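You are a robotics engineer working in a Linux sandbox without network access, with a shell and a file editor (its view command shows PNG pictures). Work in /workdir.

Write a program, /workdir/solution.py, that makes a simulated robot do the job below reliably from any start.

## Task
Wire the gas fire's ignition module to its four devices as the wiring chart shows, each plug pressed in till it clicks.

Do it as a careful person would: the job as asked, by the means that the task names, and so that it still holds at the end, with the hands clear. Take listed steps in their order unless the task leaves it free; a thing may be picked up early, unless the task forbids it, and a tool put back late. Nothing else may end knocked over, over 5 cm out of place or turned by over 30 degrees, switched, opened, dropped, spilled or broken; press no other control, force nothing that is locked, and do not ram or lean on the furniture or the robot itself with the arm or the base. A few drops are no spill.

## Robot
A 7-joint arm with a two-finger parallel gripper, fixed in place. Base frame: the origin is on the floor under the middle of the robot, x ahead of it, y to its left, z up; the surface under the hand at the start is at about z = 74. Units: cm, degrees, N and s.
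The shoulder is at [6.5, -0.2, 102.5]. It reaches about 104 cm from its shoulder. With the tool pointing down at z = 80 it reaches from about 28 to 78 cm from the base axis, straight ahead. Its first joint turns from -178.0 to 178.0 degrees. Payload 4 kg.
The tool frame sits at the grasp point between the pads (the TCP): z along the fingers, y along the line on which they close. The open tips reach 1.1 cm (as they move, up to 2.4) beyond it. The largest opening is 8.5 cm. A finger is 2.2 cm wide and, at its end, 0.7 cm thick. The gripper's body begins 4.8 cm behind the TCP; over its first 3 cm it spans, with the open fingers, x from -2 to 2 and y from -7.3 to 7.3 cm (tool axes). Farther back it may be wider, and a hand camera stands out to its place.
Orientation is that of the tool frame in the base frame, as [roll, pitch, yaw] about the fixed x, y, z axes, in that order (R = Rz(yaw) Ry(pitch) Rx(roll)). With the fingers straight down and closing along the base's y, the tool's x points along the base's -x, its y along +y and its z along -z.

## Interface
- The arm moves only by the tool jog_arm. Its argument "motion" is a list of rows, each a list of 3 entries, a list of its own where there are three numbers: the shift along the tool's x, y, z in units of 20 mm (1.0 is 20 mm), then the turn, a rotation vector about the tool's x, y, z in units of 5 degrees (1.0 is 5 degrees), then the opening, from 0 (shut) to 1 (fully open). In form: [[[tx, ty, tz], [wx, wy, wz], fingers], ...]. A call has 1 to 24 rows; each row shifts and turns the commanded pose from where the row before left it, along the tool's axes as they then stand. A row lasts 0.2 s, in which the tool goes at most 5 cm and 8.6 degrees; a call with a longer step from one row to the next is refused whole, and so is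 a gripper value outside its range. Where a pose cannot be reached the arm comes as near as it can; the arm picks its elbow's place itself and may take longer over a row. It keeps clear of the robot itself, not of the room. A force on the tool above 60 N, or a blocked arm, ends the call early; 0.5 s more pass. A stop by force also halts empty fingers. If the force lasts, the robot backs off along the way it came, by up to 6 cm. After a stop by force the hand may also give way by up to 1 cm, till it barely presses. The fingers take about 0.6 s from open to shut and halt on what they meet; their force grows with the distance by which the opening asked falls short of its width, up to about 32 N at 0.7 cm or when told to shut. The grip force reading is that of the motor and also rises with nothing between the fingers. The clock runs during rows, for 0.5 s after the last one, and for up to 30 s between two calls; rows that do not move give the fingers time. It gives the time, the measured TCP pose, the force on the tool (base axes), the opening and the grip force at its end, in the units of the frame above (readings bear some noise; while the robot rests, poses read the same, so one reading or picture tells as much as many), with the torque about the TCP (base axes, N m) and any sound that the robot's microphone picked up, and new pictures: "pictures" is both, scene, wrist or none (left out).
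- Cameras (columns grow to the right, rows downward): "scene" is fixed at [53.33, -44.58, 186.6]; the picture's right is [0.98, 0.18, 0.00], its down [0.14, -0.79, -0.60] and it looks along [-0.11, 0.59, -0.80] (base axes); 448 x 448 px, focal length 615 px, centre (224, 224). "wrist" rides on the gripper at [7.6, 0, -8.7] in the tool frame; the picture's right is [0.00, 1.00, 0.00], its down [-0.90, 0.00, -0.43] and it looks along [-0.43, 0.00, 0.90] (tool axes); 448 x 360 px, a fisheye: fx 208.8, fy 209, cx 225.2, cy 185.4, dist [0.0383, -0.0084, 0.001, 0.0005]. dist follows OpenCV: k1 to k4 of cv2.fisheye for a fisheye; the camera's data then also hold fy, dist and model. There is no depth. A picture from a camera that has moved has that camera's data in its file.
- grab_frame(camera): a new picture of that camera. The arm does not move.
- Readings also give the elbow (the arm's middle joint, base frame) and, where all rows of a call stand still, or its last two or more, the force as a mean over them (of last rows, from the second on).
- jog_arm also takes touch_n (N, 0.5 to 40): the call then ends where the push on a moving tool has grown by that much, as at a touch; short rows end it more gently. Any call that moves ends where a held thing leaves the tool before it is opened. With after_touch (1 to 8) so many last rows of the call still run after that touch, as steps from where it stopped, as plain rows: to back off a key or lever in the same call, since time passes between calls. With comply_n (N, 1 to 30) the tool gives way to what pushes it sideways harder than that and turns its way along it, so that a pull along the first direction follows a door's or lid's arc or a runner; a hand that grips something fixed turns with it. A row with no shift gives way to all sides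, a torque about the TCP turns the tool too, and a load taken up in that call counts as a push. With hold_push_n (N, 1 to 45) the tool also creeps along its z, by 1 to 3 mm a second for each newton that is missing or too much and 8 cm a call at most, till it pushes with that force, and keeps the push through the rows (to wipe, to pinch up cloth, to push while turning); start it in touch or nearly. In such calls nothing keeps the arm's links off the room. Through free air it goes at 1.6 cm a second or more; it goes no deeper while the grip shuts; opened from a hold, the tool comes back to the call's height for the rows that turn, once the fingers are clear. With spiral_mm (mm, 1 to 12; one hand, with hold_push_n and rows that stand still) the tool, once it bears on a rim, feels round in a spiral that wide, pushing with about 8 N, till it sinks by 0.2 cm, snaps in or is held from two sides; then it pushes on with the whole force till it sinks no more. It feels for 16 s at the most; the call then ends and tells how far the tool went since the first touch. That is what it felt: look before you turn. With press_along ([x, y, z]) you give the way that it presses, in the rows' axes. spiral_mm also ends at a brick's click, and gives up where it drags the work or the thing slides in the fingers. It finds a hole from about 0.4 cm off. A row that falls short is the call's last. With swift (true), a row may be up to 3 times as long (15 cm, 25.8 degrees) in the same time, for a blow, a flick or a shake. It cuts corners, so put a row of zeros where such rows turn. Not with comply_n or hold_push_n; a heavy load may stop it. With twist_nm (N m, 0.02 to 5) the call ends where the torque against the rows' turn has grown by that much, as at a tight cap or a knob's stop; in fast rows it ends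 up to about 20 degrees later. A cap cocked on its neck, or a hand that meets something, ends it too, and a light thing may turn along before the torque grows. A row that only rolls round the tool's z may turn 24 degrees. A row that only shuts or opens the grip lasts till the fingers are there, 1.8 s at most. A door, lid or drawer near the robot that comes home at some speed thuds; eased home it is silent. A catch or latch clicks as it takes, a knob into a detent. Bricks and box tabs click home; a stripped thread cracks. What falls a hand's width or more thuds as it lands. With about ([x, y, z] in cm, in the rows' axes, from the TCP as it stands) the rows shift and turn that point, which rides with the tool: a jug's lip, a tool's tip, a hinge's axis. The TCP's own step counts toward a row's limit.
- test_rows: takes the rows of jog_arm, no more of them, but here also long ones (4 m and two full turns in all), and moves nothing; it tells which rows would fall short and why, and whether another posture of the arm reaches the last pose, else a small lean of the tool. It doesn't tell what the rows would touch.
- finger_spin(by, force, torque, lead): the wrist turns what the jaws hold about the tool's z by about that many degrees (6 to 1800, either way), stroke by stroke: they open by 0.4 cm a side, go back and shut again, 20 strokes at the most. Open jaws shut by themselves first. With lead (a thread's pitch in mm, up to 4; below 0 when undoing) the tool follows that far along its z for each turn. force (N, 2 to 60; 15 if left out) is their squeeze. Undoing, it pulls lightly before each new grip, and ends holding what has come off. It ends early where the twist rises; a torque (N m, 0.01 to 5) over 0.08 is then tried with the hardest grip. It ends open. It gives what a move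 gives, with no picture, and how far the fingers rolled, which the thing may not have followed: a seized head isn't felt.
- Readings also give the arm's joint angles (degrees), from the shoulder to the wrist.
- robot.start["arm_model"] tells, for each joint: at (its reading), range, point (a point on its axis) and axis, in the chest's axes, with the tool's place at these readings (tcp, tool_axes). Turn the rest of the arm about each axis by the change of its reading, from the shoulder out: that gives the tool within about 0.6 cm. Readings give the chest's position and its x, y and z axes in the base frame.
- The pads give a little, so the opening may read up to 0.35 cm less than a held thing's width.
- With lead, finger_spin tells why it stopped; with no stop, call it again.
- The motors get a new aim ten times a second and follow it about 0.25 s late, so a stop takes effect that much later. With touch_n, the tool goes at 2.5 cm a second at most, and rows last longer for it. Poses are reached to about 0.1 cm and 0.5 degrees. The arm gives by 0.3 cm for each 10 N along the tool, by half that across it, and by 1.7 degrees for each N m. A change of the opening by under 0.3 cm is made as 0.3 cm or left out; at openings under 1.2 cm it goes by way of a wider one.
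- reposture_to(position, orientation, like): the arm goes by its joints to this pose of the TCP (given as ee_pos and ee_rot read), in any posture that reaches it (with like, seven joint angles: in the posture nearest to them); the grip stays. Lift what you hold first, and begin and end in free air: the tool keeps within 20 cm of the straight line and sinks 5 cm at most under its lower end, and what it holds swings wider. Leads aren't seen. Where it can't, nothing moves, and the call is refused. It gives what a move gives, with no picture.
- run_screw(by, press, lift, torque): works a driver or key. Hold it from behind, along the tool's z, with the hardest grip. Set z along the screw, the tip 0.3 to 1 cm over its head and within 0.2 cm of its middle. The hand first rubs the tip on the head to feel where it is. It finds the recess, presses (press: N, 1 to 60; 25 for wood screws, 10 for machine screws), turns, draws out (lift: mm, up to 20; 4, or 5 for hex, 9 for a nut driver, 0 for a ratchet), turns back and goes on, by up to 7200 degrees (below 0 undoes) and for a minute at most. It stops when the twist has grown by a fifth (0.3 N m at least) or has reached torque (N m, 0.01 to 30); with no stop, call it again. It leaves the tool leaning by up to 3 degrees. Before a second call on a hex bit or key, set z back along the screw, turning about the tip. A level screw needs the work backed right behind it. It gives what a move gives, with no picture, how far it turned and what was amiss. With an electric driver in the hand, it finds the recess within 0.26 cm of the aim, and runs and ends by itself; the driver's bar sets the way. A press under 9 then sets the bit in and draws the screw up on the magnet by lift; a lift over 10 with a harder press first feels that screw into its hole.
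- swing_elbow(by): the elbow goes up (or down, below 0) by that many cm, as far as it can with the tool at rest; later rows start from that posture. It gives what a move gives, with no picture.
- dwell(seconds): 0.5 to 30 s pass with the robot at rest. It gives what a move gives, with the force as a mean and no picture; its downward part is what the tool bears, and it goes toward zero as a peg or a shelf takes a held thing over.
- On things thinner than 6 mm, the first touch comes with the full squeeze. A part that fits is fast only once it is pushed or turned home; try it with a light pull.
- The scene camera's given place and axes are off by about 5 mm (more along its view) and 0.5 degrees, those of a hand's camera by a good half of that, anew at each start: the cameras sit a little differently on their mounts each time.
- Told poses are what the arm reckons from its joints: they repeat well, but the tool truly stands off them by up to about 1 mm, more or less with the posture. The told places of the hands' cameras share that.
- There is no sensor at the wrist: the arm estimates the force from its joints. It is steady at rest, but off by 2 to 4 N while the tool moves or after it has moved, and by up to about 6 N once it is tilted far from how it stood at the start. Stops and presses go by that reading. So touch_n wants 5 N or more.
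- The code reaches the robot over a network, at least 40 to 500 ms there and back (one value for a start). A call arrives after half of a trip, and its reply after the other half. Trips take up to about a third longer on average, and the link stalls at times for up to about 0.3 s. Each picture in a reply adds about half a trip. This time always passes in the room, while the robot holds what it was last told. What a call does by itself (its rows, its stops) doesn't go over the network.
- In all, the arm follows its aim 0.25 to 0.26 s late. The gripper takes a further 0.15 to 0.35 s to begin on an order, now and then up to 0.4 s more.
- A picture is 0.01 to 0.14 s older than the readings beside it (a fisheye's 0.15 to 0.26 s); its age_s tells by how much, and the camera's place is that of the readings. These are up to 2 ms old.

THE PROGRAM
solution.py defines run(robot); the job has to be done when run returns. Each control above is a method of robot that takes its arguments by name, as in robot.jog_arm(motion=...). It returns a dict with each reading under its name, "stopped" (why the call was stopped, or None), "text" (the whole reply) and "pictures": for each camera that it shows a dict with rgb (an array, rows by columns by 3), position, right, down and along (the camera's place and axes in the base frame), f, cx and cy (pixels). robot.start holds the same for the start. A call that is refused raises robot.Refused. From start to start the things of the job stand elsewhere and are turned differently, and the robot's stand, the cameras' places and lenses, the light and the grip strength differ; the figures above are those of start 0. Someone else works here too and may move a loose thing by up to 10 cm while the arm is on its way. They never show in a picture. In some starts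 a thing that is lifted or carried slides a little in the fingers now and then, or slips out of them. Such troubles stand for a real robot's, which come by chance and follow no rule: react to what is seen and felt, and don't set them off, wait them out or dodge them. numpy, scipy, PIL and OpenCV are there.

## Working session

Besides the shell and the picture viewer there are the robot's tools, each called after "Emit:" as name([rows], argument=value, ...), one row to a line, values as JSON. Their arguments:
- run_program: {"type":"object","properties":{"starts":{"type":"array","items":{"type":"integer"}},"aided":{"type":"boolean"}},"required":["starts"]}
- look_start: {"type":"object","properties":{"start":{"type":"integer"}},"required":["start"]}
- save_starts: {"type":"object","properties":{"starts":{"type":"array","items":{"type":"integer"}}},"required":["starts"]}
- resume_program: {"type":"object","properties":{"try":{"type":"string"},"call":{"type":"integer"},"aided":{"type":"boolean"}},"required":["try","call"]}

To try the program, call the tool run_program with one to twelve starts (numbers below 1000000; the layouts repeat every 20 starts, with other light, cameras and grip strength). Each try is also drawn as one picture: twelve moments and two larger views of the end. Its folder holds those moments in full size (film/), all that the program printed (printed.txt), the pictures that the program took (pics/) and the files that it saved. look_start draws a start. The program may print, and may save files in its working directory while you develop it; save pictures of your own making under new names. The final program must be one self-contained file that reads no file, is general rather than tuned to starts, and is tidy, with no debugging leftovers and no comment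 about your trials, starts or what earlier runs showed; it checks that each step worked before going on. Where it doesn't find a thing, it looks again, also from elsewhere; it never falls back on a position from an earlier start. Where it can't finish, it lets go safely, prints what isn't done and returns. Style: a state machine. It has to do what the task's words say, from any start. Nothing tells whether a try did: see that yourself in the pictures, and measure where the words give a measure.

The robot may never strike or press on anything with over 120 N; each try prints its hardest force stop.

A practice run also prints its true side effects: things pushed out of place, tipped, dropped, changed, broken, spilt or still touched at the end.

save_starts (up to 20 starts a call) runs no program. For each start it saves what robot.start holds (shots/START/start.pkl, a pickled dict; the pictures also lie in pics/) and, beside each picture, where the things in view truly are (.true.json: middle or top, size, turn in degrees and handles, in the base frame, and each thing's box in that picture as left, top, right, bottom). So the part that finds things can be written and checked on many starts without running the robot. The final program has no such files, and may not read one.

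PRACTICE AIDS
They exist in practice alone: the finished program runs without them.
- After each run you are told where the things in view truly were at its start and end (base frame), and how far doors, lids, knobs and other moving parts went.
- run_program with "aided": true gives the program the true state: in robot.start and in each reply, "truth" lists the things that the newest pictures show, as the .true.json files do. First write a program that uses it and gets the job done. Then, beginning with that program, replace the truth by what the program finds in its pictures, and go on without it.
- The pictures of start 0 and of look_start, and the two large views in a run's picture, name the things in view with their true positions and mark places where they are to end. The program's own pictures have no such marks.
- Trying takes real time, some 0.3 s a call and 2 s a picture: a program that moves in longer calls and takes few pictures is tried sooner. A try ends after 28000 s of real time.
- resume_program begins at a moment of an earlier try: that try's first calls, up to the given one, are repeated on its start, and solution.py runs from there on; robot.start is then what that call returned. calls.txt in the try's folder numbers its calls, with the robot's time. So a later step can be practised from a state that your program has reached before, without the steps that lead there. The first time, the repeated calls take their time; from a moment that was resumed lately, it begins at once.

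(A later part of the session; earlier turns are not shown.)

Emit:
run_program(starts=[0,2,3,5,6,7,8,9,10,11,12,14], aided=true)

```text
start 0: the program ran to its end; ended at 936 s after 368 calls; force stops 0; side effects: none; picture: runs/017_start0/film.png
truly, at the start (base frame, cm): red lead middle [49.8, 38.8, 74.4]; red plug middle [38.7, 35.6, 74.6], turned -45.0 degrees; red plug middle [46.4, 27.8, 74.6], turned -45.0 degrees; blue lead middle [42.5, 43.8, 74.3]; blue plug middle [32.7, 37.7, 74.6], turned -29.0 degrees; blue plug middle [42.3, 32.3, 74.6], turned -29.0 degrees; yellow lead middle [27.0, 56.1, 74.3]; yellow plug middle [15.9, 52.8, 74.6], turned -45.0 degrees; yellow plug middle [23.7, 45.0, 74.6], turned -45.0 degrees; green lead middle [68.7, 19.9, 74.3]; green plug middle [57.9, 15.7, 74.6], turned -41.0 degrees; green plug middle [66.3, 8.6, 74.6], turned -41.0 degrees
truly, at the end (base frame, cm): red lead middle [30.5, 30.9, 81.5]; red plug middle [23.2, 28.1, 79.2], turned -106.0 degrees; red plug middle [28.3, 23.1, 79.1], turned 53.0 degrees; blue lead middle [25.4, 28.6, 82.9]; blue plug middle [31.3, 20.1, 79.0], turned -156.0 degrees; blue plug middle [16.8, 34.5, 79.0], turned -100.0 degrees; yellow lead middle [40.1, 11.3, 81.3]; yellow plug middle [48.7, 2.7, 79.0], turned 27.0 degrees; yellow plug middle [34.2, 17.1, 79.0], turned 144.0 degrees; green lead middle [35.6, 10.4, 84.3]; green plug middle [37.2, 14.1, 79.0], turned 137.0 degrees; green plug middle [42.3, 9.1, 79.0], turned -7.0 degrees
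ght -90 cost 2.1
    check_grip #256: w 1.32 reserve 0.63 face [ 1.5  -1.36  0.03] true off [ 0.08 -0.03  0.07] tilt 90 
    carry [([20.0, 13.0, 9.0], -70), ([6.0, 6.0, 9.0], -112), ([0.0, 2.0, 5.0], -112)] room/slack/drag [ 1.02 16.82  0.02] maxF 5
    aim #261: w 1.32 reserve 0.66 face [ 1.5  -1.29  0.09] true off [0.09 0.15 0.04] tilt 0 lean -112
    SWEPT 261 279
    press: -0.50/-1 0.39/-1s 0.38/5 0.43/10 0.77/11! 0.91/14 0.92/22
[survey] #289
    t=734 filled [0, 1, 2, 3, 5, 6] loops {'r': '9/0..14', 'b': '11/-1..6', 'g': '13/-10..-0'} h [('r', 0.2, 1), ('r', 0.1, 1)]
  SOCKET 7 try 1 y [12.43 36.05  0.63] az180 dip0 m0.93 | err [0.08 0.04 0.03] ang 0 tilt 90 cost 8.7
    pick tilt 0 open 3.0 cost 1.0 az 180; seat [ 23.5 -24. ] az -30 straight -116 cost 5.8
    check_grip #309: w 1.32 reserve 1.06 face [ 1.5  -1.39  0.07] true off [0.08 0.01 0.07] tilt 89 
    carry [([21.0, -26.0, 4.0], -46), ([2.0, -29.0, 6.0], -109), ([0.0, -23.0, 5.0], -109)] room/slack/drag [ 1.44 20.95  0.  ] maxF 4
    aim #314: w 1.32 reserve 1.01 face [ 1.5  -1.28  0.11] true off [0.16 0.13 0.06] tilt 1 lean -109
    press: -0.48/-1 0.26/-2s 0.26/4 0.29/8 0.43/14 0.46/17 0.85/15! 0.86/20 0.86/26
[survey] #327
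    t=854 filled [0, 1, 2, 3, 5, 6, 7] loops {'r': '9/0..14', 'b': '11/-1..6', 'y': '12/-0..12', 'g': '13/-10..-0'} h [('r', 0.2, 1), ('r', 0.1, 1)]
  SOCKET 4 try 1 y [13.59 -0.93  0.63] az61 dip-0 m0.82 | err [-0.04 -0.07  0.03] ang 0 tilt 90 cost 6.8
    pick tilt 0 open 3.0 cost 0.0 az 61; seat [17.5 -6. ] az 60 straight 90 cost 6.2
    check_grip #344: w 1.32 reserve 0.61 face [ 1.5  -1.39  0.09] true off [-0.    0.05  0.07] tilt 90 
    carry [([16.0, -5.0, 4.0], 50), ([6.0, -6.0, 6.0], 9), ([-0.0, -2.0, 5.0], 9)] room/slack/drag [ 0.99 32.66  0.  ] maxF 5
    aim #349: w 1.32 reserve 0.56 face [ 1.5  -1.35  0.01] true off [ 0.12 -0.    0.03] tilt 1 lean 9
    press: -0.53/-2 0.35/-1s 0.36/4 0.42/10 0.69/11 0.91/13! 0.91/21
[survey] #360
    t=936 filled [0, 1, 2, 3, 4, 5, 6, 7] loops {'r': '9/0..14', 'b': '11/-1..6', 'y': '11/-2..1', 'g': '13/-10..-0'} h [('r', 0.2, 1), ('r', 0.1, 1)]
All eight plugs have clicked home.
END red plug [ 0.03 13.45  5.2 ] 1
END red plug [0.1  6.31 5.1 ] 1
END blue plug [0.09 2.07 5.  ] 0
END blue plug [ 0.03 22.5   5.  ] 0
END yellow plug [  0.08 -22.54   5.  ] 0
END yellow plug [ 0.02 -2.11  5.  ] 0
END green plug [ 0.02 -6.35  5.  ] 0
END green plug [  0.08 -13.49   5.  ] 0
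RESULT filled 8 tries [1, 1, 1, 1, 1, 2, 1, 1] real 1321

start 2: the program ran to its end; ended at 778 s after 332 calls; force stops 0; side effects: none; picture: runs/017_start2/film.png
truly, at the start (base frame, cm): red lead middle [56.8, -20.7, 74.3]; red plug middle [46.7, -15.1, 74.6], turned -90.0 degrees; red plug middle [46.6, -26.1, 74.6], turned -90.0 degrees; blue lead middle [62.2, -1.6, 74.3]; blue plug middle [52.1, 4.1, 74.6], turned -91.0 degrees; blue plug middle [51.9, -6.9, 74.6], turned -91.0 degrees; yellow lead middle [58.6, 11.8, 74.3]; yellow plug middle [51.2, 20.7, 74.6], turned -112.0 degrees; yellow plug middle [47.1, 10.5, 74.6], turned -112.0 degrees; green lead middle [60.1, -28.3, 74.4]; green plug middle [51.3, -20.9, 74.6], turned -102.0 degrees; green plug middle [49.1, -31.6, 74.6], turned -102.0 degrees
truly, at the end (base frame, cm): red lead middle [30.4, -0.4, 81.6]; red plug middle [31.3, -3.8, 79.1], turned -166.0 degrees; red plug middle [31.3, 3.5, 79.0], turned -179.0 degrees; blue lead middle [34.7, 3.0, 81.4]; blue plug middle [31.3, 12.5, 79.0], turned -155.0 degrees; blue plug middle [31.3, -7.9, 79.0], turned 117.0 degrees; yellow lead middle [31.4, -20.6, 81.5]; yellow plug middle [31.3, -32.5, 79.0], turned -22.0 degrees; yellow plug middle [31.3, -12.1, 79.0], turned 94.0 degrees; green lead middle [28.4, -16.9, 85.9]; green plug middle [31.3, -16.3, 79.0], turned 64.0 degrees; green plug middle [31.3, -23.5, 79.0], turned -43.0 degrees
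ost 2.2
    pick tilt 0 open 3.0 cost 0.0 az -73; seat [19.  8.] az -60 straight -90 cost 1.5
    check_grip #236: w 1.27 reserve 0.92 face [ 1.5  -1.33 -0.08] true off [ 0.04 -0.03  0.07] tilt 90 
    carry [([16.0, 5.0, 4.0], -60), ([-0.0, 2.0, 6.0], -62), ([-0.0, 2.0, 5.0], -62)] room/slack/drag [ 1.31 18.21  1.02] maxF 1
    aim #241: w 1.27 reserve 0.92 face [ 1.5  -1.33 -0.12] true off [ 0.09 -0.06 -0.02] tilt 0 lean -62
    press: -0.52/-1 0.38/-0s 0.39/7 0.46/11 0.84/9! 0.92/15 0.92/23
[survey] #252
    t=590 filled [0, 1, 2, 3, 5, 6] loops {'r': '14/-1..6', 'b': '10/-0..8', 'g': '16/-8..1'} h [('r', 0.1, 3)]
  SOCKET 7 try 1 y [19.9  30.8   0.63] az158 dip-0 m0.93 | err [ 0.09 -0.03  0.03] ang 0 tilt 90 cost 8.2
    pick tilt 0 open 3.0 cost 1.0 az 158; seat [ 25. -28.] az -30 straight -123 cost 5.2
    check_grip #274: w 1.27 reserve 1.10 face [ 1.5  -1.42 -0.06] true off [-0.03 -0.01  0.07] tilt 90 
    carry [([22.0, -29.0, 4.0], -46), ([2.0, -29.0, 6.0], -112), ([-0.0, -22.0, 5.0], -112)] room/slack/drag [ 1.49 21.34  0.  ] maxF 2
    aim #280: w 1.27 reserve 1.14 face [ 1.5  -1.36  0.09] true off [-0.02  0.15 -0.  ] tilt 2 lean -112
    press: -0.52/-0 0.41/6 0.68/8 0.97/8! 0.99/14 1.00/20 1.00/27
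[survey] #291
    t=709 filled [0, 1, 2, 3, 5, 6, 7] loops {'r': '14/-1..5', 'b': '10/-0..8', 'y': '12/-0..15', 'g': '15/-8..0'} h [('r', 0.1, 3)]
  SOCKET 4 try 1 y [15.84 -1.59  0.63] az71 dip-0 m0.83 | err [ 0.02 -0.11  0.03] ang 0 tilt 90 cost 7.1
    pick tilt 0 open 3.0 cost 0.0 az 71; seat [17.5 -6. ] az 60 straight 90 cost 6.4
    check_grip #309: w 1.33 reserve 0.85 face [ 1.5  -1.4   0.03] true off [0.07 0.02 0.07] tilt 90 
    carry [([15.0, -4.0, 4.0], 49), ([-0.0, -2.0, 6.0], 4), ([-0.0, -2.0, 5.0], 4)] room/slack/drag [ 1.18 22.73  0.  ] maxF 1
    aim #314: w 1.27 reserve 0.85 face [ 1.5  -1.39  0.03] true off [0.01 0.03 0.04] tilt 3 lean 4
    press: -0.56/-1 0.34/-1s 0.34/4 0.41/10 0.52/15 0.83/15! 0.94/21
[survey] #325
    t=778 filled [0, 1, 2, 3, 4, 5, 6, 7] loops {'r': '15/-1..4', 'b': '10/-0..7', 'y': '11/-3..1', 'g': '15/-8..1'} h [('r', 0.1, 3)]
All eight plugs have clicked home.
END red plug [-0.01  6.26  5.1 ] 3
END red plug [-0.03 13.56  5.  ] 0
END blue plug [-0.06 22.56  5.  ] 0
END blue plug [0.01 2.16 5.  ] 0
END yellow plug [  0.09 -22.44   5.  ] 0
END yellow plug [ 0.02 -2.04  5.  ] 1
END green plug [ 0.04 -6.24  5.  ] 0
END green plug [  0.06 -13.44   5.  ] 0
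RESULT filled 8 tries [1, 1, 1, 1, 1, 1, 1, 1] real 1140

start 3: the program ran to its end; ended at 792 s after 369 calls; force stops 0; side effects: none; picture: runs/017_start3/film.png
truly, at the start (base frame, cm): red lead middle [61.1, -36.6, 74.3]; red plug middle [55.1, -26.7, 74.6], turned -119.0 degrees; red plug middle [49.6, -36.3, 74.6], turned -120.0 degrees; blue lead middle [55.5, -18.5, 74.3]; blue plug middle [44.6, -14.6, 74.6], turned -82.0 degrees; blue plug middle [46.2, -25.4, 74.6], turned -82.0 degrees; yellow lead middle [55.2, -0.3, 74.3]; yellow plug middle [47.4, 8.2, 74.6], turned -109.0 degrees; yellow plug middle [43.7, -2.1, 74.6], turned -109.0 degrees; green lead middle [68.2, -39.2, 74.3]; green plug middle [56.2, -35.3, 74.6], turned -66.0 degrees; green plug middle [60.7, -45.4, 74.6], turned -66.0 degrees; wiring chart middle [76.7, -14.9, 87.3], turned -92.0 degrees
truly, at the end (base frame, cm): red lead middle [35.2, -15.1, 79.9]; red plug middle [31.3, -11.5, 79.0], turned 162.0 degrees; red plug middle [31.3, -18.8, 79.1], turned 121.0 degrees; blue lead middle [32.8, -10.2, 81.7]; blue plug middle [31.3, -22.9, 79.0], turned -140.0 degrees; blue plug middle [31.3, -2.5, 79.0], turned -171.0 degrees; yellow lead middle [34.0, -37.2, 80.6]; yellow plug middle [31.3, -47.5, 79.0], turned -24.0 degrees; yellow plug middle [31.3, -27.1, 79.0], turned -174.0 degrees; green lead middle [31.8, -33.0, 88.8]; green plug middle [31.3, -38.5, 79.1], turned -56.0 degrees; green plug middle [31.4, -31.3, 79.1], turned 166.0 degrees
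.4 -2.4 -6. ] w=2.16 J=[-54  50 -16  68   5  97 -11] stopped in row 1: the force on the tool changed by as much as was asked; the commanded pose now lies on the row's line, as far along as the tool got
    t=610 filled [0, 1, 2, 3, 5, 6] loops {'r': '12/-0..9', 'b': '10/-2..4', 'g': '21/-1..2'} h [('r', 0.1, 2), ('g', 0.1, 2), ('g', 0.1, 3)]
  SOCKET 7 try 1 y [16.14 33.26  0.63] az161 dip-0 m0.92 | err [ 0.1  -0.03  0.03] ang 0 tilt 90 cost 8.9
    pick tilt 0 open 3.0 cost 1.0 az 161; seat [ 19. -28.] az 15 straight -116 cost 6.0
    check_grip #306: w 1.32 reserve 0.86 face [ 1.5  -1.36 -0.03] true off [0.08 0.02 0.07] tilt 89 
    carry [([17.0, -26.0, 9.0], -11), ([-0.0, -22.0, 9.0], -114), ([-0.0, -22.0, 5.0], -114)] room/slack/drag [ 1.25 19.99  0.  ] maxF 3
    aim #311: w 1.28 reserve 0.87 face [ 1.5  -1.35 -0.1 ] true off [ 0.1  -0.15  0.12] tilt 1 lean -114
    press: -0.46/0 0.23/1s 0.23/6 0.27/11 0.35/13 0.46/17 0.50/21 0.96/19! 0.96/24 0.97/29
[survey] #325
    y [13.03 -1.09  0.73] az83 dip-3 m0.87 | err [ 0.02 -0.08  0.13] ang 122 tilt 90
    t=718 filled [0, 1, 2, 3, 5, 6, 7] loops {'r': '12/-0..8', 'b': '10/-2..4', 'y': '11/-0..13', 'g': '21/-1..2'} h [('r', 0.1, 2), ('g', 0.1, 2), ('g', 0.1, 3)]
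  SOCKET 4 try 1 y [13.01 -1.11  0.63] az83 dip-0 m0.87 | err [ 0.   -0.09  0.03] ang 122 tilt 90 cost 7.0
    pick tilt 0 open 3.0 cost 0.0 az 83; seat [17.5 -6. ] az 60 straight 90 cost 6.4
    check_grip #342: w 1.32 reserve 1.49 face [ 1.5  -1.37  0.05] true off [0.16 0.03 0.07] tilt 90 
    check_grip #345: w 1.32 reserve 0.56 face [ 1.5  -1.36 -0.05] true off [ 0.08 -0.01  0.07] tilt 90 
    carry [([15.0, -3.0, 4.0], 49), ([0.0, -2.0, 6.0], 6), ([0.0, -2.0, 5.0], 6)] room/slack/drag [ 0.94 39.51  0.  ] maxF 2
    aim #350: w 1.32 reserve 0.63 face [ 1.5  -1.35 -0.07] true off [ 0.02 -0.    0.09] tilt 0 lean 6
    press: -0.49/-1 0.32/-1s 0.33/6 0.42/10 0.55/13 0.91/13! 0.94/18 0.95/25
[survey] #362
    t=792 filled [0, 1, 2, 3, 4, 5, 6, 7] loops {'r': '12/-0..9', 'b': '10/-2..4', 'y': '9/-1..7', 'g': '21/-2..2'} h [('r', 0.1, 2), ('g', 0.1, 2), ('g', 0.1, 3)]
All eight plugs have clicked home.
END red plug [-0.02 13.56  5.  ] 0
END red plug [-0.01  6.26  5.1 ] 2
END blue plug [0.   2.16 5.  ] 0
END blue plug [-0.03 22.56  5.  ] 0
END yellow plug [  0.05 -22.44   5.  ] 1
END yellow plug [ 0.01 -2.04  5.  ] 0
END green plug [  0.03 -13.44   5.1 ] 2
END green plug [ 0.12 -6.24  5.1 ] 3
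RESULT filled 8 tries [1, 1, 1, 1, 1, 1, 1, 1] real 1157

start 5: the program ran to its end; ended at 880 s after 384 calls; force stops 0; side effects: none; picture: runs/017_start5/film.png
truly, at the start (base frame, cm): red lead middle [58.9, -16.4, 74.4]; red plug middle [47.4, -15.2, 74.6], turned -68.0 degrees; red plug middle [51.6, -25.3, 74.6], turned -68.0 degrees; blue lead middle [60.5, -7.9, 74.3]; blue plug middle [53.4, 1.1, 74.6], turned -114.0 degrees; blue plug middle [49.0, -8.9, 74.7], turned -111.0 degrees; yellow lead middle [66.0, 12.7, 74.3]; yellow plug middle [55.9, 18.2, 74.6], turned -90.0 degrees; yellow plug middle [55.8, 7.2, 74.6], turned -90.0 degrees; green lead middle [54.9, -46.2, 74.3]; green plug middle [49.3, -36.1, 74.6], turned -123.0 degrees; green plug middle [43.4, -45.4, 74.6], turned -123.0 degrees
truly, at the end (base frame, cm): red lead middle [31.0, 0.0, 79.4]; red plug middle [31.3, -3.7, 79.0], turned -53.0 degrees; red plug middle [31.3, 3.5, 79.0], turned -180.0 degrees; blue lead middle [35.3, 2.5, 79.8]; blue plug middle [31.3, 12.5, 79.1], turned -160.0 degrees; blue plug middle [31.3, -7.8, 79.1], turned 21.0 degrees; yellow lead middle [34.9, -22.8, 81.1]; yellow plug middle [31.3, -12.1, 79.0], turned 95.0 degrees; yellow plug middle [31.3, -32.5, 79.0], turned -29.0 degrees; green lead middle [29.0, -16.3, 85.2]; green plug middle [31.3, -16.3, 79.0], turned 65.0 degrees; green plug middle [31.3, -23.5, 79.1], turned -65.0 degrees
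694 p=[ 46.09 -26.98  97.87] F=[-1.7  2.1  2. ] w=8.52 J=[-176  -52  -91   83  -53   93   79] out of reach, approached as far as the arm can: row 5 (row 5: joint 1 at its end (1 is at the shoulder); short by 4.1 cm and 0.0 degrees)
    t=703 filled [0, 1, 2, 3, 5, 6] loops {'r': '9/-4..0', 'b': '9/-1..8', 'g': '13/-8..1'} h [('b', 0.1, 1), ('b', 0.1, 3), ('g', 0.1, 1)]
  SOCKET 7 try 1 y [24.61 17.34  0.63] az180 dip-0 m0.90 | err [0.1  0.07 0.03] ang 1 tilt 90 cost 6.5
    pick tilt 0 open 3.0 cost 0.0 az -180; seat [ 16. -12.] az -120 straight -117 cost 2.1
    check_grip #323: w 1.32 reserve 1.10 face [ 1.5  -1.35 -0.14] true off [ 0.01 -0.04  0.07] tilt 90 
    check_grip #326: w 1.32 reserve 1.04 face [ 1.5  -1.37 -0.09] true off [-0.03  0.04  0.07] tilt 90 
    carry [([12.0, -15.0, 9.0], -120), ([2.0, -16.0, 6.0], -120), ([-0.0, -23.0, 5.0], -120)] room/slack/drag [ 1.42 36.    0.  ] maxF 4
    aim #331: w 1.32 reserve 1.00 face [ 1.5  -1.37 -0.08] true off [ 0.    0.01 -0.03] tilt 0 lean -120
    press: -0.54/-1 0.37/-2s 0.37/4 0.45/8 0.73/10 0.89/11! 0.89/17 0.90/24
[survey] #343
    y [  0.17 -22.59   5.21] az56 dip-8 m0.55 | err [ 0.08 -0.1   0.22] ang 99 tilt 1
    t=805 filled [0, 1, 2, 3, 5, 6, 7] loops {'r': '9/-4..0', 'b': '9/-0..8', 'y': '10/0..13', 'g': '13/-7..1'} h [('b', 0.1, 1), ('b', 0.1, 3), ('g', 0.1, 1)]
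  SOCKET 4 try 1 y [13.54  4.    0.63] az74 dip-0 m0.88 | err [ 0.   -0.04  0.03] ang 0 tilt 90 cost 7.3
    pick tilt 0 open 3.0 cost 0.0 az 74; seat [17.5 -6. ] az 60 straight 90 cost 6.7
    check_grip #360: w 1.32 reserve 0.89 face [ 1.5  -1.32 -0.  ] true off [ 0.04 -0.05  0.07] tilt 90 
    carry [([15.0, -4.0, 4.0], 49), ([0.0, -2.0, 6.0], 4), ([0.0, -2.0, 5.0], 4)] room/slack/drag [ 1.19 22.56  0.  ] maxF 5
    aim #365: w 1.27 reserve 0.82 face [ 1.5  -1.34  0.06] true off [0.05 0.07 0.01] tilt 1 lean 4
    press: -0.50/0 0.36/-2s 0.36/6 0.46/12 0.69/12 0.88/15! 0.89/22
[survey] #376
    t=880 filled [0, 1, 2, 3, 4, 5, 6, 7] loops {'r': '11/-4..1', 'b': '9/-0..8', 'y': '10/-0..7', 'g': '14/-7..1'} h [('b', 0.1, 1), ('b', 0.1, 3), ('g', 0.1, 1)]
All eight plugs have clicked home.
END red plug [0.03 6.32 5.  ] 0
END red plug [ 0.02 13.52  5.  ] 0
END blue plug [ 0.   22.52  5.1 ] 1
END blue plug [0.04 2.22 5.1 ] 3
END yellow plug [ 0.05 -2.08  5.  ] 1
END yellow plug [  0.09 -22.48   5.  ] 0
END green plug [ 0.06 -6.28  5.  ] 0
END green plug [  0.08 -13.48   5.1 ] 1
RESULT filled 8 tries [1, 1, 1, 1, 1, 2, 1, 1] real 1309

start 6: the program ran to its end; ended at 1099 s after 425 calls; force stops 0; side effects: none; picture: runs/017_start6/film.png
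truly, at the start (base frame, cm): red lead middle [59.6, -8.2, 74.3]; red plug middle [48.2, -7.1, 74.6], turned -67.0 degrees; red plug middle [52.4, -17.3, 74.6], turned -67.0 degrees; blue lead middle [59.8, -7.2, 74.4]; blue plug middle [49.6, -2.0, 74.6], turned -83.0 degrees; blue plug middle [49.8, -13.3, 74.6], turned -89.0 degrees; yellow lead middle [58.7, 15.6, 74.3]; yellow plug middle [47.3, 17.8, 74.6], turned -72.0 degrees; yellow plug middle [50.6, 7.3, 74.6], turned -72.0 degrees; green lead middle [58.6, -42.2, 74.3]; green plug middle [47.9, -37.8, 74.6], turned -84.0 degrees; green plug middle [49.0, -48.8, 74.6], turned -84.0 degrees
truly, at the end (base frame, cm): red lead middle [34.5, -2.0, 79.7]; red plug middle [31.3, -8.7, 79.0], turned -169.0 degrees; red plug middle [31.3, -1.5, 79.0], turned 177.0 degrees; blue lead middle [37.6, 2.5, 79.5]; blue plug middle [48.2, -1.2, 75.1], turned 175.0 degrees; blue plug middle [31.3, 7.5, 79.0], turned -164.0 degrees; yellow lead middle [34.3, -27.6, 81.1]; yellow plug middle [31.3, -17.1, 79.0], turned 63.0 degrees; yellow plug middle [31.3, -37.5, 79.0], turned -26.0 degrees; green lead middle [28.2, -21.9, 85.1]; green plug middle [31.3, -21.3, 79.0], turned 65.0 degrees; green plug middle [31.3, -28.5, 79.0], turned -63.0 degrees
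rray([16.42, 19.6 , 16.  ]), array([12.8 , 20.24,  5.35])] cost 3.3 w 2.97
[survey] #344
    b [17.71 18.43  1.14] az26 dip21 m0.95 | err [ 0.15  0.05 -0.06] ang 82 tilt 68
    t=900 filled [0, 1, 2, 5, 6] loops {'r': '10/-1..8', 'b': '10/-0..15', 'g': '12/-11..0'} h []
  SOCKET 7 try 1 y [19.39 22.46  0.63] az-162 dip0 m0.91 | err [0.25 0.07 0.03] ang 1 tilt 90 cost 5.5
    pick tilt 0 open 3.0 cost 0.4 az -162; seat [ 16. -26.] az -120 straight -117 cost 2.4
    check_grip #364: w 1.29 reserve 0.99 face [ 1.5  -1.36 -0.02] true off [ 0.14 -0.07  0.07] tilt 90 
    carry [([12.0, -28.0, 4.0], -119), ([2.0, -29.0, 6.0], -116), ([0.0, -23.0, 5.0], -116)] room/slack/drag [ 1.38 30.4   0.  ] maxF 2
    aim #370: w 1.29 reserve 0.98 face [ 1.5  -1.3  -0.03] true off [0.13 0.02 0.03] tilt 0 lean -116
    press: -0.45/0 0.27/-0s 0.27/4 0.34/9 0.42/13 0.86/12! 0.86/17 0.87/23
[survey] #382
    b [17.03 13.94  1.04] az-5 dip17 m0.94 | err [ 0.26  0.06 -0.06] ang 85 tilt 72
    b [-0.01 22.65  4.98] az115 dip63 m0.66 | err [ 0.16  0.14 -0.01] ang 26 tilt 1
    t=1016 filled [0, 1, 2, 5, 6, 7] loops {'r': '10/-0..8', 'b': '10/-0..14', 'y': '10/-0..16', 'g': '14/-9..0'} h []
  SOCKET 4 try 1 y [16.45 -3.01  0.63] az74 dip-0 m0.82 | err [ 0.11 -0.09  0.03] ang 5 tilt 90 cost 1.5
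    pick tilt 0 open 3.0 cost 0.0 az 74; seat [17.5 -6. ] az 60 straight 90 cost 0.9
    check_grip #401: w 1.32 reserve 1.06 face [ 1.5  -1.39  0.01] true off [0.04 0.07 0.07] tilt 90 
    carry [([16.0, -4.0, 4.0], 61), ([6.0, -6.0, 6.0], 64), ([-0.0, -2.0, 5.0], 64)] room/slack/drag [ 1.44 18.58  0.  ] maxF 3
    aim #406: w 1.32 reserve 0.98 face [ 1.5  -1.32 -0.02] true off [ 0.06 -0.01 -0.03] tilt 1 lean 64
    press: -0.58/-1 0.30/-4s 0.30/4 0.37/10 0.47/16 0.90/12! 0.91/19 0.91/27
[survey] #418
    b [17.   13.95  1.07] az-5 dip18 m0.89 | err [ 0.23  0.07 -0.03] ang 85 tilt 72
    b [-0.11 22.78  4.66] az131 dip87 m0.78 | err [ 0.05  0.27 -0.34] ang 3 tilt 1
    t=1099 filled [0, 1, 2, 4, 5, 6, 7] loops {'r': '9/-1..8', 'b': '10/-0..15', 'y': '10/-0..7', 'g': '12/-11..0'} h []
Not done: the blue plug is not in the module REMOTE socket.
END red plug [-0.1   6.31  5.  ] 1
END red plug [-0.13 13.51  5.  ] 0
END blue plug [16.77 13.88  1.1 ] 72
END blue plug [-0.16 22.51  5.  ] 1
END yellow plug [-0.06 -2.09  5.  ] 0
END yellow plug [  0.02 -22.49   5.  ] 0
END green plug [-0.04 -6.29  5.  ] 0
END green plug [ -0.02 -13.49   5.  ] 0
RESULT filled 7 tries [1, 1, 1, 1, 1, 4, 1, 1] real 1494

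start 7: the program ran to its end; ended at 938 s after 400 calls; force stops 0; side effects: none; picture: runs/017_start7/film.png
truly, at the start (base frame, cm): red lead middle [59.7, -28.0, 74.3]; red plug middle [50.6, -21.0, 74.6], turned -99.0 degrees; red plug middle [48.8, -31.9, 74.6], turned -99.0 degrees; blue lead middle [56.0, -14.8, 74.3]; blue plug middle [47.9, -6.6, 74.6], turned -107.0 degrees; blue plug middle [44.7, -17.1, 74.6], turned -107.0 degrees; yellow lead middle [60.6, 1.1, 74.3]; yellow plug middle [54.3, 10.8, 74.6], turned -119.0 degrees; yellow plug middle [49.0, 1.2, 74.6], turned -119.0 degrees; green lead middle [55.4, -47.0, 74.3]; green plug middle [45.7, -40.7, 74.6], turned -95.0 degrees; green plug middle [44.8, -51.7, 74.6], turned -95.0 degrees
truly, at the end (base frame, cm): red lead middle [27.9, -9.7, 80.3]; red plug middle [31.3, -13.7, 79.0], turned 17.0 degrees; red plug middle [31.3, -6.5, 79.0], turned 165.0 degrees; blue lead middle [41.7, -0.4, 80.5]; blue plug middle [31.3, 2.5, 79.0], turned -174.0 degrees; blue plug middle [46.0, 2.0, 74.6], turned -1.0 degrees; yellow lead middle [31.4, -30.4, 81.2]; yellow plug middle [31.3, -42.5, 79.1], turned -29.0 degrees; yellow plug middle [31.3, -22.1, 79.0], turned 153.0 degrees; green lead middle [28.1, -27.0, 85.6]; green plug middle [31.3, -26.3, 79.0], turned 66.0 degrees; green plug middle [31.3, -33.5, 79.0], turned -60.0 degrees
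4 | err [-0.05  0.03 -0.17] ang 4 tilt 86 cost 1.5
    pick tilt 0 open 3.0 cost 0.0 az -28; seat [ 17.5 -28. ] az -75 straight -121 cost 0.8
    check_grip #327: w 1.33 reserve 1.54 face [ 1.51 -1.31  0.05] true off [0.01 0.04 0.17] tilt 86 
    check_grip #330: w 1.33 reserve 0.59 face [ 1.5  -1.31 -0.02] true off [-0.    0.03  0.07] tilt 87 
    carry [([16.0, -29.0, 4.0], -84), ([7.0, -22.0, 12.0], -119), ([0.0, -22.0, 5.0], -119)] room/slack/drag [ 0.97 28.61  0.  ] maxF 3
    aim #335: w 1.33 reserve 0.57 face [ 1.5  -1.29 -0.06] true off [0.06 0.01 0.09] tilt 3 lean -119
    press: -0.44/1 0.34/8 0.46/10 0.76/12 0.89/13! 0.88/17 0.88/23
[survey] #346
    b [14.71 22.03  0.59] az89 dip-1 m0.80 | err [-0.02  0.02 -0.01] ang 179 tilt 90
    y [ -0.09 -22.58   5.11] az61 dip-4 m0.67 | err [-0.06  0.02  0.01] ang 97 tilt 3
    t=849 filled [0, 1, 2, 5, 6, 7] loops {'r': '11/-8..0', 'b': '10/-0..15', 'y': '10/-0..15', 'g': '15/-9..1'} h [('y', 0.1, 3)]
  SOCKET 4 try 1 y [16.27  1.38  0.63] az59 dip-0 m0.86 | err [ 0.02 -0.03  0.03] ang 0 tilt 90 cost 1.9
    pick tilt 0 open 3.0 cost 0.0 az 59; seat [17.5 -6. ] az 60 straight 90 cost 1.2
    check_grip #365: w 0.24 reserve 3.11 face [ 1.5  -1.47 -0.14] true off [-0.07 -0.11  0.17] tilt 95 
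    FLATTEN 0.69 2.36/-0 3.11/-1 3.18/-1 3.16/5 3.12/11 3.02/15 2.88/17 2.63/18 2.62/24 2.22/21 2.25/1 2.25/1
    check_grip #377: w 1.29 reserve 0.81 face [ 1.5  -1.36  0.06] true off [ 0.05 -0.02  0.07] tilt 89 
    carry [([17.0, -2.0, 4.0], 61), ([7.0, -2.0, 6.0], 64), ([0.0, -2.0, 5.0], 64)] room/slack/drag [ 1.2  18.76  0.  ] maxF 4
    aim #382: w 1.29 reserve 0.80 face [ 1.49 -1.36 -0.12] true off [ 0.01 -0.19  0.01] tilt 0 lean 64
    press: -0.47/2 0.43/2s 0.42/8 0.60/13 0.91/13! 0.93/20 0.93/29
[survey] #393
    b [14.73 22.01  0.63] az89 dip0 m0.88 | err [-0.   -0.    0.03] ang 179 tilt 90
    b [-0.08 22.75  4.89] az-72 dip23 m0.72 | err [-0.11  0.25 -0.1 ] ang 68 tilt 1
    t=938 filled [0, 1, 2, 4, 5, 6, 7] loops {'r': '10/-8..0', 'b': '9/-0..15', 'y': '10/-2..1', 'g': '14/-9..1'} h [('y', 0.1, 1)]
Not done: the blue plug is not in the module REMOTE socket.
END red plug [0.04 6.3  5.  ] 0
END red plug [ 0.03 13.5   5.  ] 1
END blue plug [ 0.03 22.5   5.  ] 1
END blue plug [14.73 22.02  0.6 ] 90
END yellow plug [  0.07 -22.5    5.1 ] 1
END yellow plug [ 0.05 -2.1   5.  ] 1
END green plug [ 0.05 -6.3   5.  ] 0
END green plug [  0.06 -13.5    5.  ] 0
RESULT filled 7 tries [1, 1, 1, 1, 1, 4, 2, 1] real 1274

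start 8: the program ran to its end; ended at 1064 s after 496 calls; force stops 0; side effects: none; picture: runs/017_start8/film.png
truly, at the start (base frame, cm): red lead middle [61.7, 39.6, 74.3]; red plug middle [54.6, 30.5, 74.6], turned -17.0 degrees; red plug middle [65.3, 28.6, 74.6], turned -9.0 degrees; blue lead middle [60.1, 37.5, 74.4]; blue plug middle [49.0, 34.4, 74.6], turned -45.0 degrees; blue plug middle [56.6, 26.5, 74.6], turned -46.0 degrees; yellow lead middle [52.4, 55.5, 74.3]; yellow plug middle [43.5, 49.0, 74.6], turned -31.0 degrees; yellow plug middle [52.9, 43.4, 74.6], turned -31.0 degrees; green lead middle [85.3, 25.8, 74.3]; green plug middle [73.6, 22.3, 74.6], turned -9.0 degrees; green plug middle [84.5, 20.6, 74.6], turned -9.0 degrees
truly, at the end (base frame, cm): red lead middle [43.1, 25.6, 80.2]; red plug middle [46.0, 19.5, 79.0], turned -71.0 degrees; red plug middle [40.9, 24.6, 79.0], turned -100.0 degrees; blue lead middle [40.4, 27.0, 81.9]; blue plug middle [48.9, 16.6, 79.0], turned -144.0 degrees; blue plug middle [34.5, 31.0, 79.0], turned -111.0 degrees; yellow lead middle [61.6, 8.9, 81.1]; yellow plug middle [52.0, 13.6, 79.1], turned 136.0 degrees; yellow plug middle [66.3, -0.8, 79.1], turned 22.0 degrees; green lead middle [56.5, 8.7, 84.7]; green plug middle [60.0, 5.5, 79.0], turned -8.0 degrees; green plug middle [54.9, 10.6, 79.0], turned -108.0 degrees

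    carry [([14.0, 8.0, 4.0], -80), ([-0.0, 2.0, 6.0], -99), ([-0.0, 2.0, 5.0], -99)] room/slack/drag [ 1.23 51.82  0.  ] maxF 4
    aim #379: w 1.28 reserve 0.78 face [ 1.51 -1.33 -0.01] true off [ 0.15 -0.03 -0.1 ] tilt 1 lean -99
    SWEPT 379 389
    press: -0.48/3 0.25/1s 0.25/6 0.27/11 0.34/15 0.46/20 0.87/17! 0.87/23 0.87/29
[survey] #401
    t=873 filled [0, 1, 2, 3, 5, 6] loops {'r': '9/-2..7', 'b': '10/-2..4', 'g': '13/-5..5'} h []
  SOCKET 7 try 1 y [21.85 18.15  0.63] az-165 dip0 m0.94 | err [0.1  0.07 0.03] ang 0 tilt 90 cost 4.6
    pick tilt 0 open 3.0 cost 0.0 az -165; seat [ 14.5 -20. ] az -105 straight -115 cost 3.1
    check_grip #420: w 1.31 reserve 0.99 face [ 1.5  -1.35  0.1 ] true off [-0.02  0.04  0.07] tilt 90 
    carry [([11.0, -22.0, 9.0], -107), ([-0.0, -22.0, 9.0], -113), ([-0.0, -22.0, 5.0], -113)] room/slack/drag [ 1.37 18.51  0.  ] maxF 4
    aim #426: w 1.28 reserve 0.95 face [ 1.5  -1.35  0.13] true off [ 0.07  0.09 -0.06] tilt 3 lean -113
    press: -0.51/2 -0.03/3s -0.04/8 -0.04/12 -0.03/16 -0.02/10 -0.09/4 -0.50/2 -0.08/3s -0.08/7 -0.08/11 -0.08/16 0.25/6 -0.30/3 -0.54/2 0.12/2s 0.10/6 0.19/9 0.31/12 0.40/15 0.45/18 0.82/16! 0.83/21 0.83/25
[survey] #454
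    t=992 filled [0, 1, 2, 3, 5, 6, 7] loops {'r': '9/-2..7', 'b': '10/-2..4', 'y': '10/-0..12', 'g': '13/-5..5'} h [('y', 0.1, 2)]
  SOCKET 4 try 1 y [11.85  2.83  0.63] az73 dip-0 m0.84 | err [0.05 0.06 0.03] ang 0 tilt 90 cost 7.2
    pick tilt 0 open 3.0 cost 0.0 az 73; seat [17.5 -6. ] az 60 straight 90 cost 6.5
    check_grip #471: w 1.31 reserve 0.92 face [ 1.5  -1.38 -0.09] true off [ 0.06 -0.06  0.07] tilt 90 
    carry [([15.0, -3.0, 4.0], 49), ([0.0, -2.0, 6.0], 2), ([0.0, -2.0, 5.0], 2)] room/slack/drag [ 1.26 20.94  0.  ] maxF 5
    aim #476: w 1.28 reserve 0.92 face [ 1.5  -1.39 -0.08] true off [-0.01 -0.1   0.06] tilt 1 lean 2
    press: -0.54/1 0.30/2s 0.29/7 0.32/11 0.46/14 0.53/19 0.95/18! 0.96/23 0.96/28
[survey] #489
    t=1064 filled [0, 1, 2, 3, 4, 5, 6, 7] loops {'r': '10/-2..7', 'b': '10/-2..4', 'y': '10/-0..8', 'g': '13/-5..5'} h [('y', 0.1, 3), ('y', 0.1, 1)]
All eight plugs have clicked home.
END red plug [-0.04  6.28  5.  ] 1
END red plug [-0.04 13.49  5.  ] 0
END blue plug [-0.03  2.18  5.  ] 0
END blue plug [-0.05 22.54  5.  ] 0
END yellow plug [ 0.04 -2.14  5.1 ] 3
END yellow plug [ -0.01 -22.43   5.1 ] 1
END green plug [ -0.02 -13.52   5.  ] 1
END green plug [-0.03 -6.31  5.  ] 0
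RESULT filled 8 tries [1, 1, 1, 1, 2, 2, 1, 1] real 1649

start 9: the program ran to its end; ended at 817 s after 370 calls; force stops 0; side effects: none; picture: runs/017_start9/film.png
truly, at the start (base frame, cm): red lead middle [60.7, 39.6, 74.3]; red plug middle [49.1, 39.0, 74.6], turned -59.0 degrees; red plug middle [54.9, 29.6, 74.6], turned -59.0 degrees; blue lead middle [44.0, 49.1, 74.4]; blue plug middle [32.5, 48.5, 74.6], turned -59.0 degrees; blue plug middle [38.2, 39.1, 74.6], turned -59.0 degrees; yellow lead middle [40.0, 59.7, 74.3]; yellow plug middle [29.1, 54.7, 74.6], turned -38.0 degrees; yellow plug middle [39.3, 48.2, 74.6], turned -36.0 degrees; green lead middle [71.8, 19.1, 74.3]; green plug middle [60.3, 20.3, 74.6], turned -68.0 degrees; green plug middle [64.5, 10.1, 74.6], turned -68.0 degrees
truly, at the end (base frame, cm): red lead middle [28.8, 36.5, 80.7]; red plug middle [23.2, 35.2, 79.0], turned -108.0 degrees; red plug middle [28.3, 30.1, 79.0], turned 143.0 degrees; blue lead middle [26.5, 38.2, 82.5]; blue plug middle [16.8, 41.6, 79.1], turned -105.0 degrees; blue plug middle [31.2, 27.2, 79.0], turned 123.0 degrees; yellow lead middle [44.3, 19.3, 81.3]; yellow plug middle [34.2, 24.2, 79.0], turned 146.0 degrees; yellow plug middle [48.6, 9.8, 79.0], turned 13.0 degrees; green lead middle [35.9, 17.3, 83.1]; green plug middle [37.2, 21.2, 79.0], turned 154.0 degrees; green plug middle [42.3, 16.1, 79.0], turned -14.0 degrees
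6: w 1.32 reserve 1.21 face [ 1.5  -1.36  0.02] true off [0.17 0.04 0.07] tilt 90 
    carry [([15.0, 12.0, 4.0], -69), ([6.0, 6.0, 9.0], -103), ([-0.0, 2.0, 5.0], -103)] room/slack/drag [ 1.59 24.59  0.  ] maxF 2
    aim #281: w 1.32 reserve 1.24 face [ 1.49 -0.89  0.01] true off [ 0.04  0.1  -0.01] tilt 1 lean -103
    press: -0.42/-1 0.31/-1s 0.31/5 0.37/12 0.51/17 0.80/16! 0.90/19 0.99/26
[survey] #293
    t=650 filled [0, 1, 2, 3, 5, 6] loops {'r': '10/-0..10', 'b': '9/-0..9', 'g': '12/-9..0'} h [('b', 0.1, 1)]
  SOCKET 7 try 1 y [20.62 11.29  0.63] az-171 dip0 m0.92 | err [0.02 0.04 0.03] ang 0 tilt 90 cost 5.2
    pick tilt 0 open 3.0 cost 0.0 az -171; seat [ 16. -22.] az -120 straight -116 cost 1.9
    check_grip #311: w 1.28 reserve 0.87 face [ 1.5  -1.34 -0.04] true off [ 0.07 -0.06  0.07] tilt 90 
    carry [([13.0, -24.0, 4.0], -120), ([7.0, -23.0, 12.0], -122), ([-0.0, -22.0, 5.0], -122)] room/slack/drag [ 1.26 32.15  0.  ] maxF 2
    aim #316: w 1.28 reserve 0.87 face [ 1.5  -1.3  -0.07] true off [ 0.14 -0.03 -0.02] tilt 0 lean -122
    press: -0.48/-1 0.35/1s 0.35/6 0.47/10 0.78/9! 0.87/14 0.86/19 0.87/25
[survey] #328
    y [ -0.01 -22.74   5.11] az-116 dip54 m0.62 | err [ 0.18 -0.21  0.11] ang 36 tilt 0
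    t=746 filled [0, 1, 2, 3, 5, 6, 7] loops {'r': '10/-0..10', 'b': '10/-0..9', 'y': '10/-0..15', 'g': '10/-10..-0'} h [('b', 0.1, 1)]
  SOCKET 4 try 1 y [15.03  1.83  0.63] az80 dip-0 m0.83 | err [ 0.05 -0.11  0.03] ang 0 tilt 90 cost 7.4
    pick tilt 0 open 3.0 cost 0.0 az 80; seat [17.5 -6. ] az 60 straight 90 cost 6.7
    check_grip #346: w 1.28 reserve 1.11 face [ 1.5 -1.4 -0. ] true off [0.04 0.04 0.07] tilt 90 
    carry [([16.0, -4.0, 4.0], 50), ([6.0, -6.0, 6.0], 11), ([0.0, -2.0, 5.0], 11)] room/slack/drag [ 1.19 25.95  0.  ] maxF 3
    aim #351: w 1.32 reserve 1.16 face [ 1.5  -1.39  0.01] true off [0.06 0.   0.03] tilt 1 lean 11
    press: -0.47/1 0.33/2s 0.34/8 0.47/12 0.74/12 0.96/13! 0.96/20 0.96/27
[survey] #363
    t=817 filled [0, 1, 2, 3, 4, 5, 6, 7] loops {'r': '9/-1..10', 'b': '10/-1..9', 'y': '10/-0..8', 'g': '12/-10..0'} h [('b', 0.1, 1)]
All eight plugs have clicked home.
END red plug [ 0.   13.46  5.  ] 1
END red plug [0.01 6.25 5.  ] 0
END blue plug [ 0.   22.51  5.1 ] 1
END blue plug [0.01 2.14 5.  ] 0
END yellow plug [ 0.01 -2.1   5.  ] 0
END yellow plug [  0.01 -22.46   5.  ] 0
END green plug [ 0.01 -6.34  5.  ] 0
END green plug [  0.01 -13.55   5.  ] 0
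RESULT filled 8 tries [1, 1, 2, 1, 1, 1, 1, 1] real 1143

start 10: the program ran to its end; ended at 884 s after 334 calls; force stops 0; side effects: none; picture: runs/017_start10/film.png
truly, at the start (base frame, cm): red lead middle [58.3, -19.7, 74.3]; red plug middle [53.1, -9.4, 74.6], turned -124.0 degrees; red plug middle [46.9, -18.4, 74.6], turned -124.0 degrees; blue lead middle [56.0, -2.3, 74.3]; blue plug middle [46.5, 4.2, 74.6], turned -96.0 degrees; blue plug middle [45.3, -6.8, 74.6], turned -96.0 degrees; yellow lead middle [52.9, 31.5, 74.3]; yellow plug middle [41.4, 30.6, 74.6], turned -58.0 degrees; yellow plug middle [47.3, 21.4, 74.6], turned -58.0 degrees; green lead middle [62.8, -31.5, 74.3]; green plug middle [58.5, -23.7, 74.6], turned -123.0 degrees; green plug middle [52.6, -33.0, 74.6], turned -122.0 degrees
truly, at the end (base frame, cm): red lead middle [36.1, 5.8, 80.5]; red plug middle [31.3, 8.5, 79.0], turned -162.0 degrees; red plug middle [31.3, 1.3, 79.0], turned 93.0 degrees; blue lead middle [35.4, 7.8, 81.8]; blue plug middle [31.4, 17.5, 79.1], turned -154.0 degrees; blue plug middle [31.3, -2.9, 79.0], turned 98.0 degrees; yellow lead middle [34.8, -16.9, 82.3]; yellow plug middle [31.2, -7.1, 79.1], turned 8.0 degrees; yellow plug middle [31.3, -27.5, 79.0], turned -32.0 degrees; green lead middle [35.6, -16.4, 83.1]; green plug middle [31.3, -11.3, 79.0], turned 156.0 degrees; green plug middle [31.3, -18.5, 79.0], turned -43.0 degrees
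 w 1.33 reserve 0.94 face [ 1.5  -1.36  0.  ] true off [0.04 0.02 0.07] tilt 90 
    carry [([16.0, 7.0, 4.0], -76), ([-0.0, 2.0, 6.0], -81), ([-0.0, 2.0, 5.0], -81)] room/slack/drag [ 1.32 18.62  0.  ] maxF 3
    aim #232: w 1.33 reserve 0.95 face [ 1.5  -1.36  0.01] true off [ 0.04 -0.01  0.11] tilt 0 lean -81
    press: -0.46/0 0.39/1s 0.39/6 0.49/12 0.85/11! 0.96/17 0.95/26
[survey] #243
    t=661 filled [0, 1, 2, 3, 5, 6] loops {'r': '9/-1..10', 'b': '10/-0..9', 'g': '13/-1..8'} h [('b', 0.1, 2)]
  SOCKET 7 try 1 y [16.11 26.46  0.63] az-148 dip0 m0.93 | err [0.09 0.08 0.03] ang 0 tilt 90 cost 6.5
    pick tilt 0 open 3.0 cost 0.9 az -148; seat [ 16. -32.] az -120 straight -117 cost 2.9
    check_grip #264: w 1.27 reserve 1.08 face [ 1.51 -1.36 -0.02] true off [ 0.01 -0.05  0.07] tilt 90 
    carry [([12.0, -33.0, 4.0], -120), ([2.0, -29.0, 6.0], -122), ([-0.0, -22.0, 5.0], -122)] room/slack/drag [ 1.47 41.6   0.  ] maxF 2
    aim #269: w 1.27 reserve 1.06 face [ 1.5  -1.33 -0.11] true off [ 0.06 -0.08  0.03] tilt 1 lean -122
    press: -0.47/1 0.25/-1s 0.24/5 0.30/10 0.39/14 0.48/20 0.82/18! 0.91/23 0.91/29
[survey] #282
    t=782 filled [0, 1, 2, 3, 5, 6, 7] loops {'r': '9/-1..10', 'b': '10/-0..8', 'y': '10/-0..14', 'g': '13/-1..8'} h [('b', 0.1, 2)]
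  SOCKET 4 try 1 y [14.97 -2.69  0.63] az79 dip-0 m0.87 | err [-0.07  0.03  0.03] ang 4 tilt 90 cost 8.3
    pick tilt 0 open 3.0 cost 0.0 az 79; seat [19. -8.] az 60 straight 90 cost 7.7
    check_grip #300: w 1.27 reserve 1.04 face [ 1.5  -1.41  0.05] true off [ 0.09 -0.01  0.07] tilt 90 
    carry [([18.0, -5.0, 4.0], 49), ([7.0, -2.0, 6.0], 7), ([0.0, -2.0, 5.0], 7)] room/slack/drag [ 1.21 25.11  0.2 ] maxF 3
    aim #305: w 1.27 reserve 1.17 face [ 1.5  -1.52  0.13] true off [-0.05  0.13  0.07] tilt 5 lean 7
    press: -0.53/1 0.06/0s 0.07/9 0.06/16 0.05/1 -0.44/1 0.06/1s 0.06/9 0.06/17 0.17/-1 -0.56/-1 -0.47/-1 0.42/-1s 0.42/8 0.47/12 0.61/18 0.91/18! 0.93/25
[survey] #327
    t=883 filled [0, 1, 2, 3, 4, 5, 6, 7] loops {'r': '9/-1..10', 'b': '10/-0..9', 'y': '10/-1..8', 'g': '11/-1..9'} h [('b', 0.1, 2), ('y', 0.1, 4)]
All eight plugs have clicked home.
END red plug [ 0.03 13.47  5.  ] 0
END red plug [0.03 6.27 5.  ] 0
END blue plug [ 0.12 22.47  5.1 ] 2
END blue plug [0.04 2.07 5.  ] 0
END yellow plug [-0.06 -2.13  5.1 ] 4
END yellow plug [  0.06 -22.53   5.  ] 0
END green plug [ 0.04 -6.33  5.  ] 0
END green plug [  0.05 -13.53   5.  ] 0
RESULT filled 8 tries [1, 1, 1, 1, 1, 1, 1, 1] real 1198

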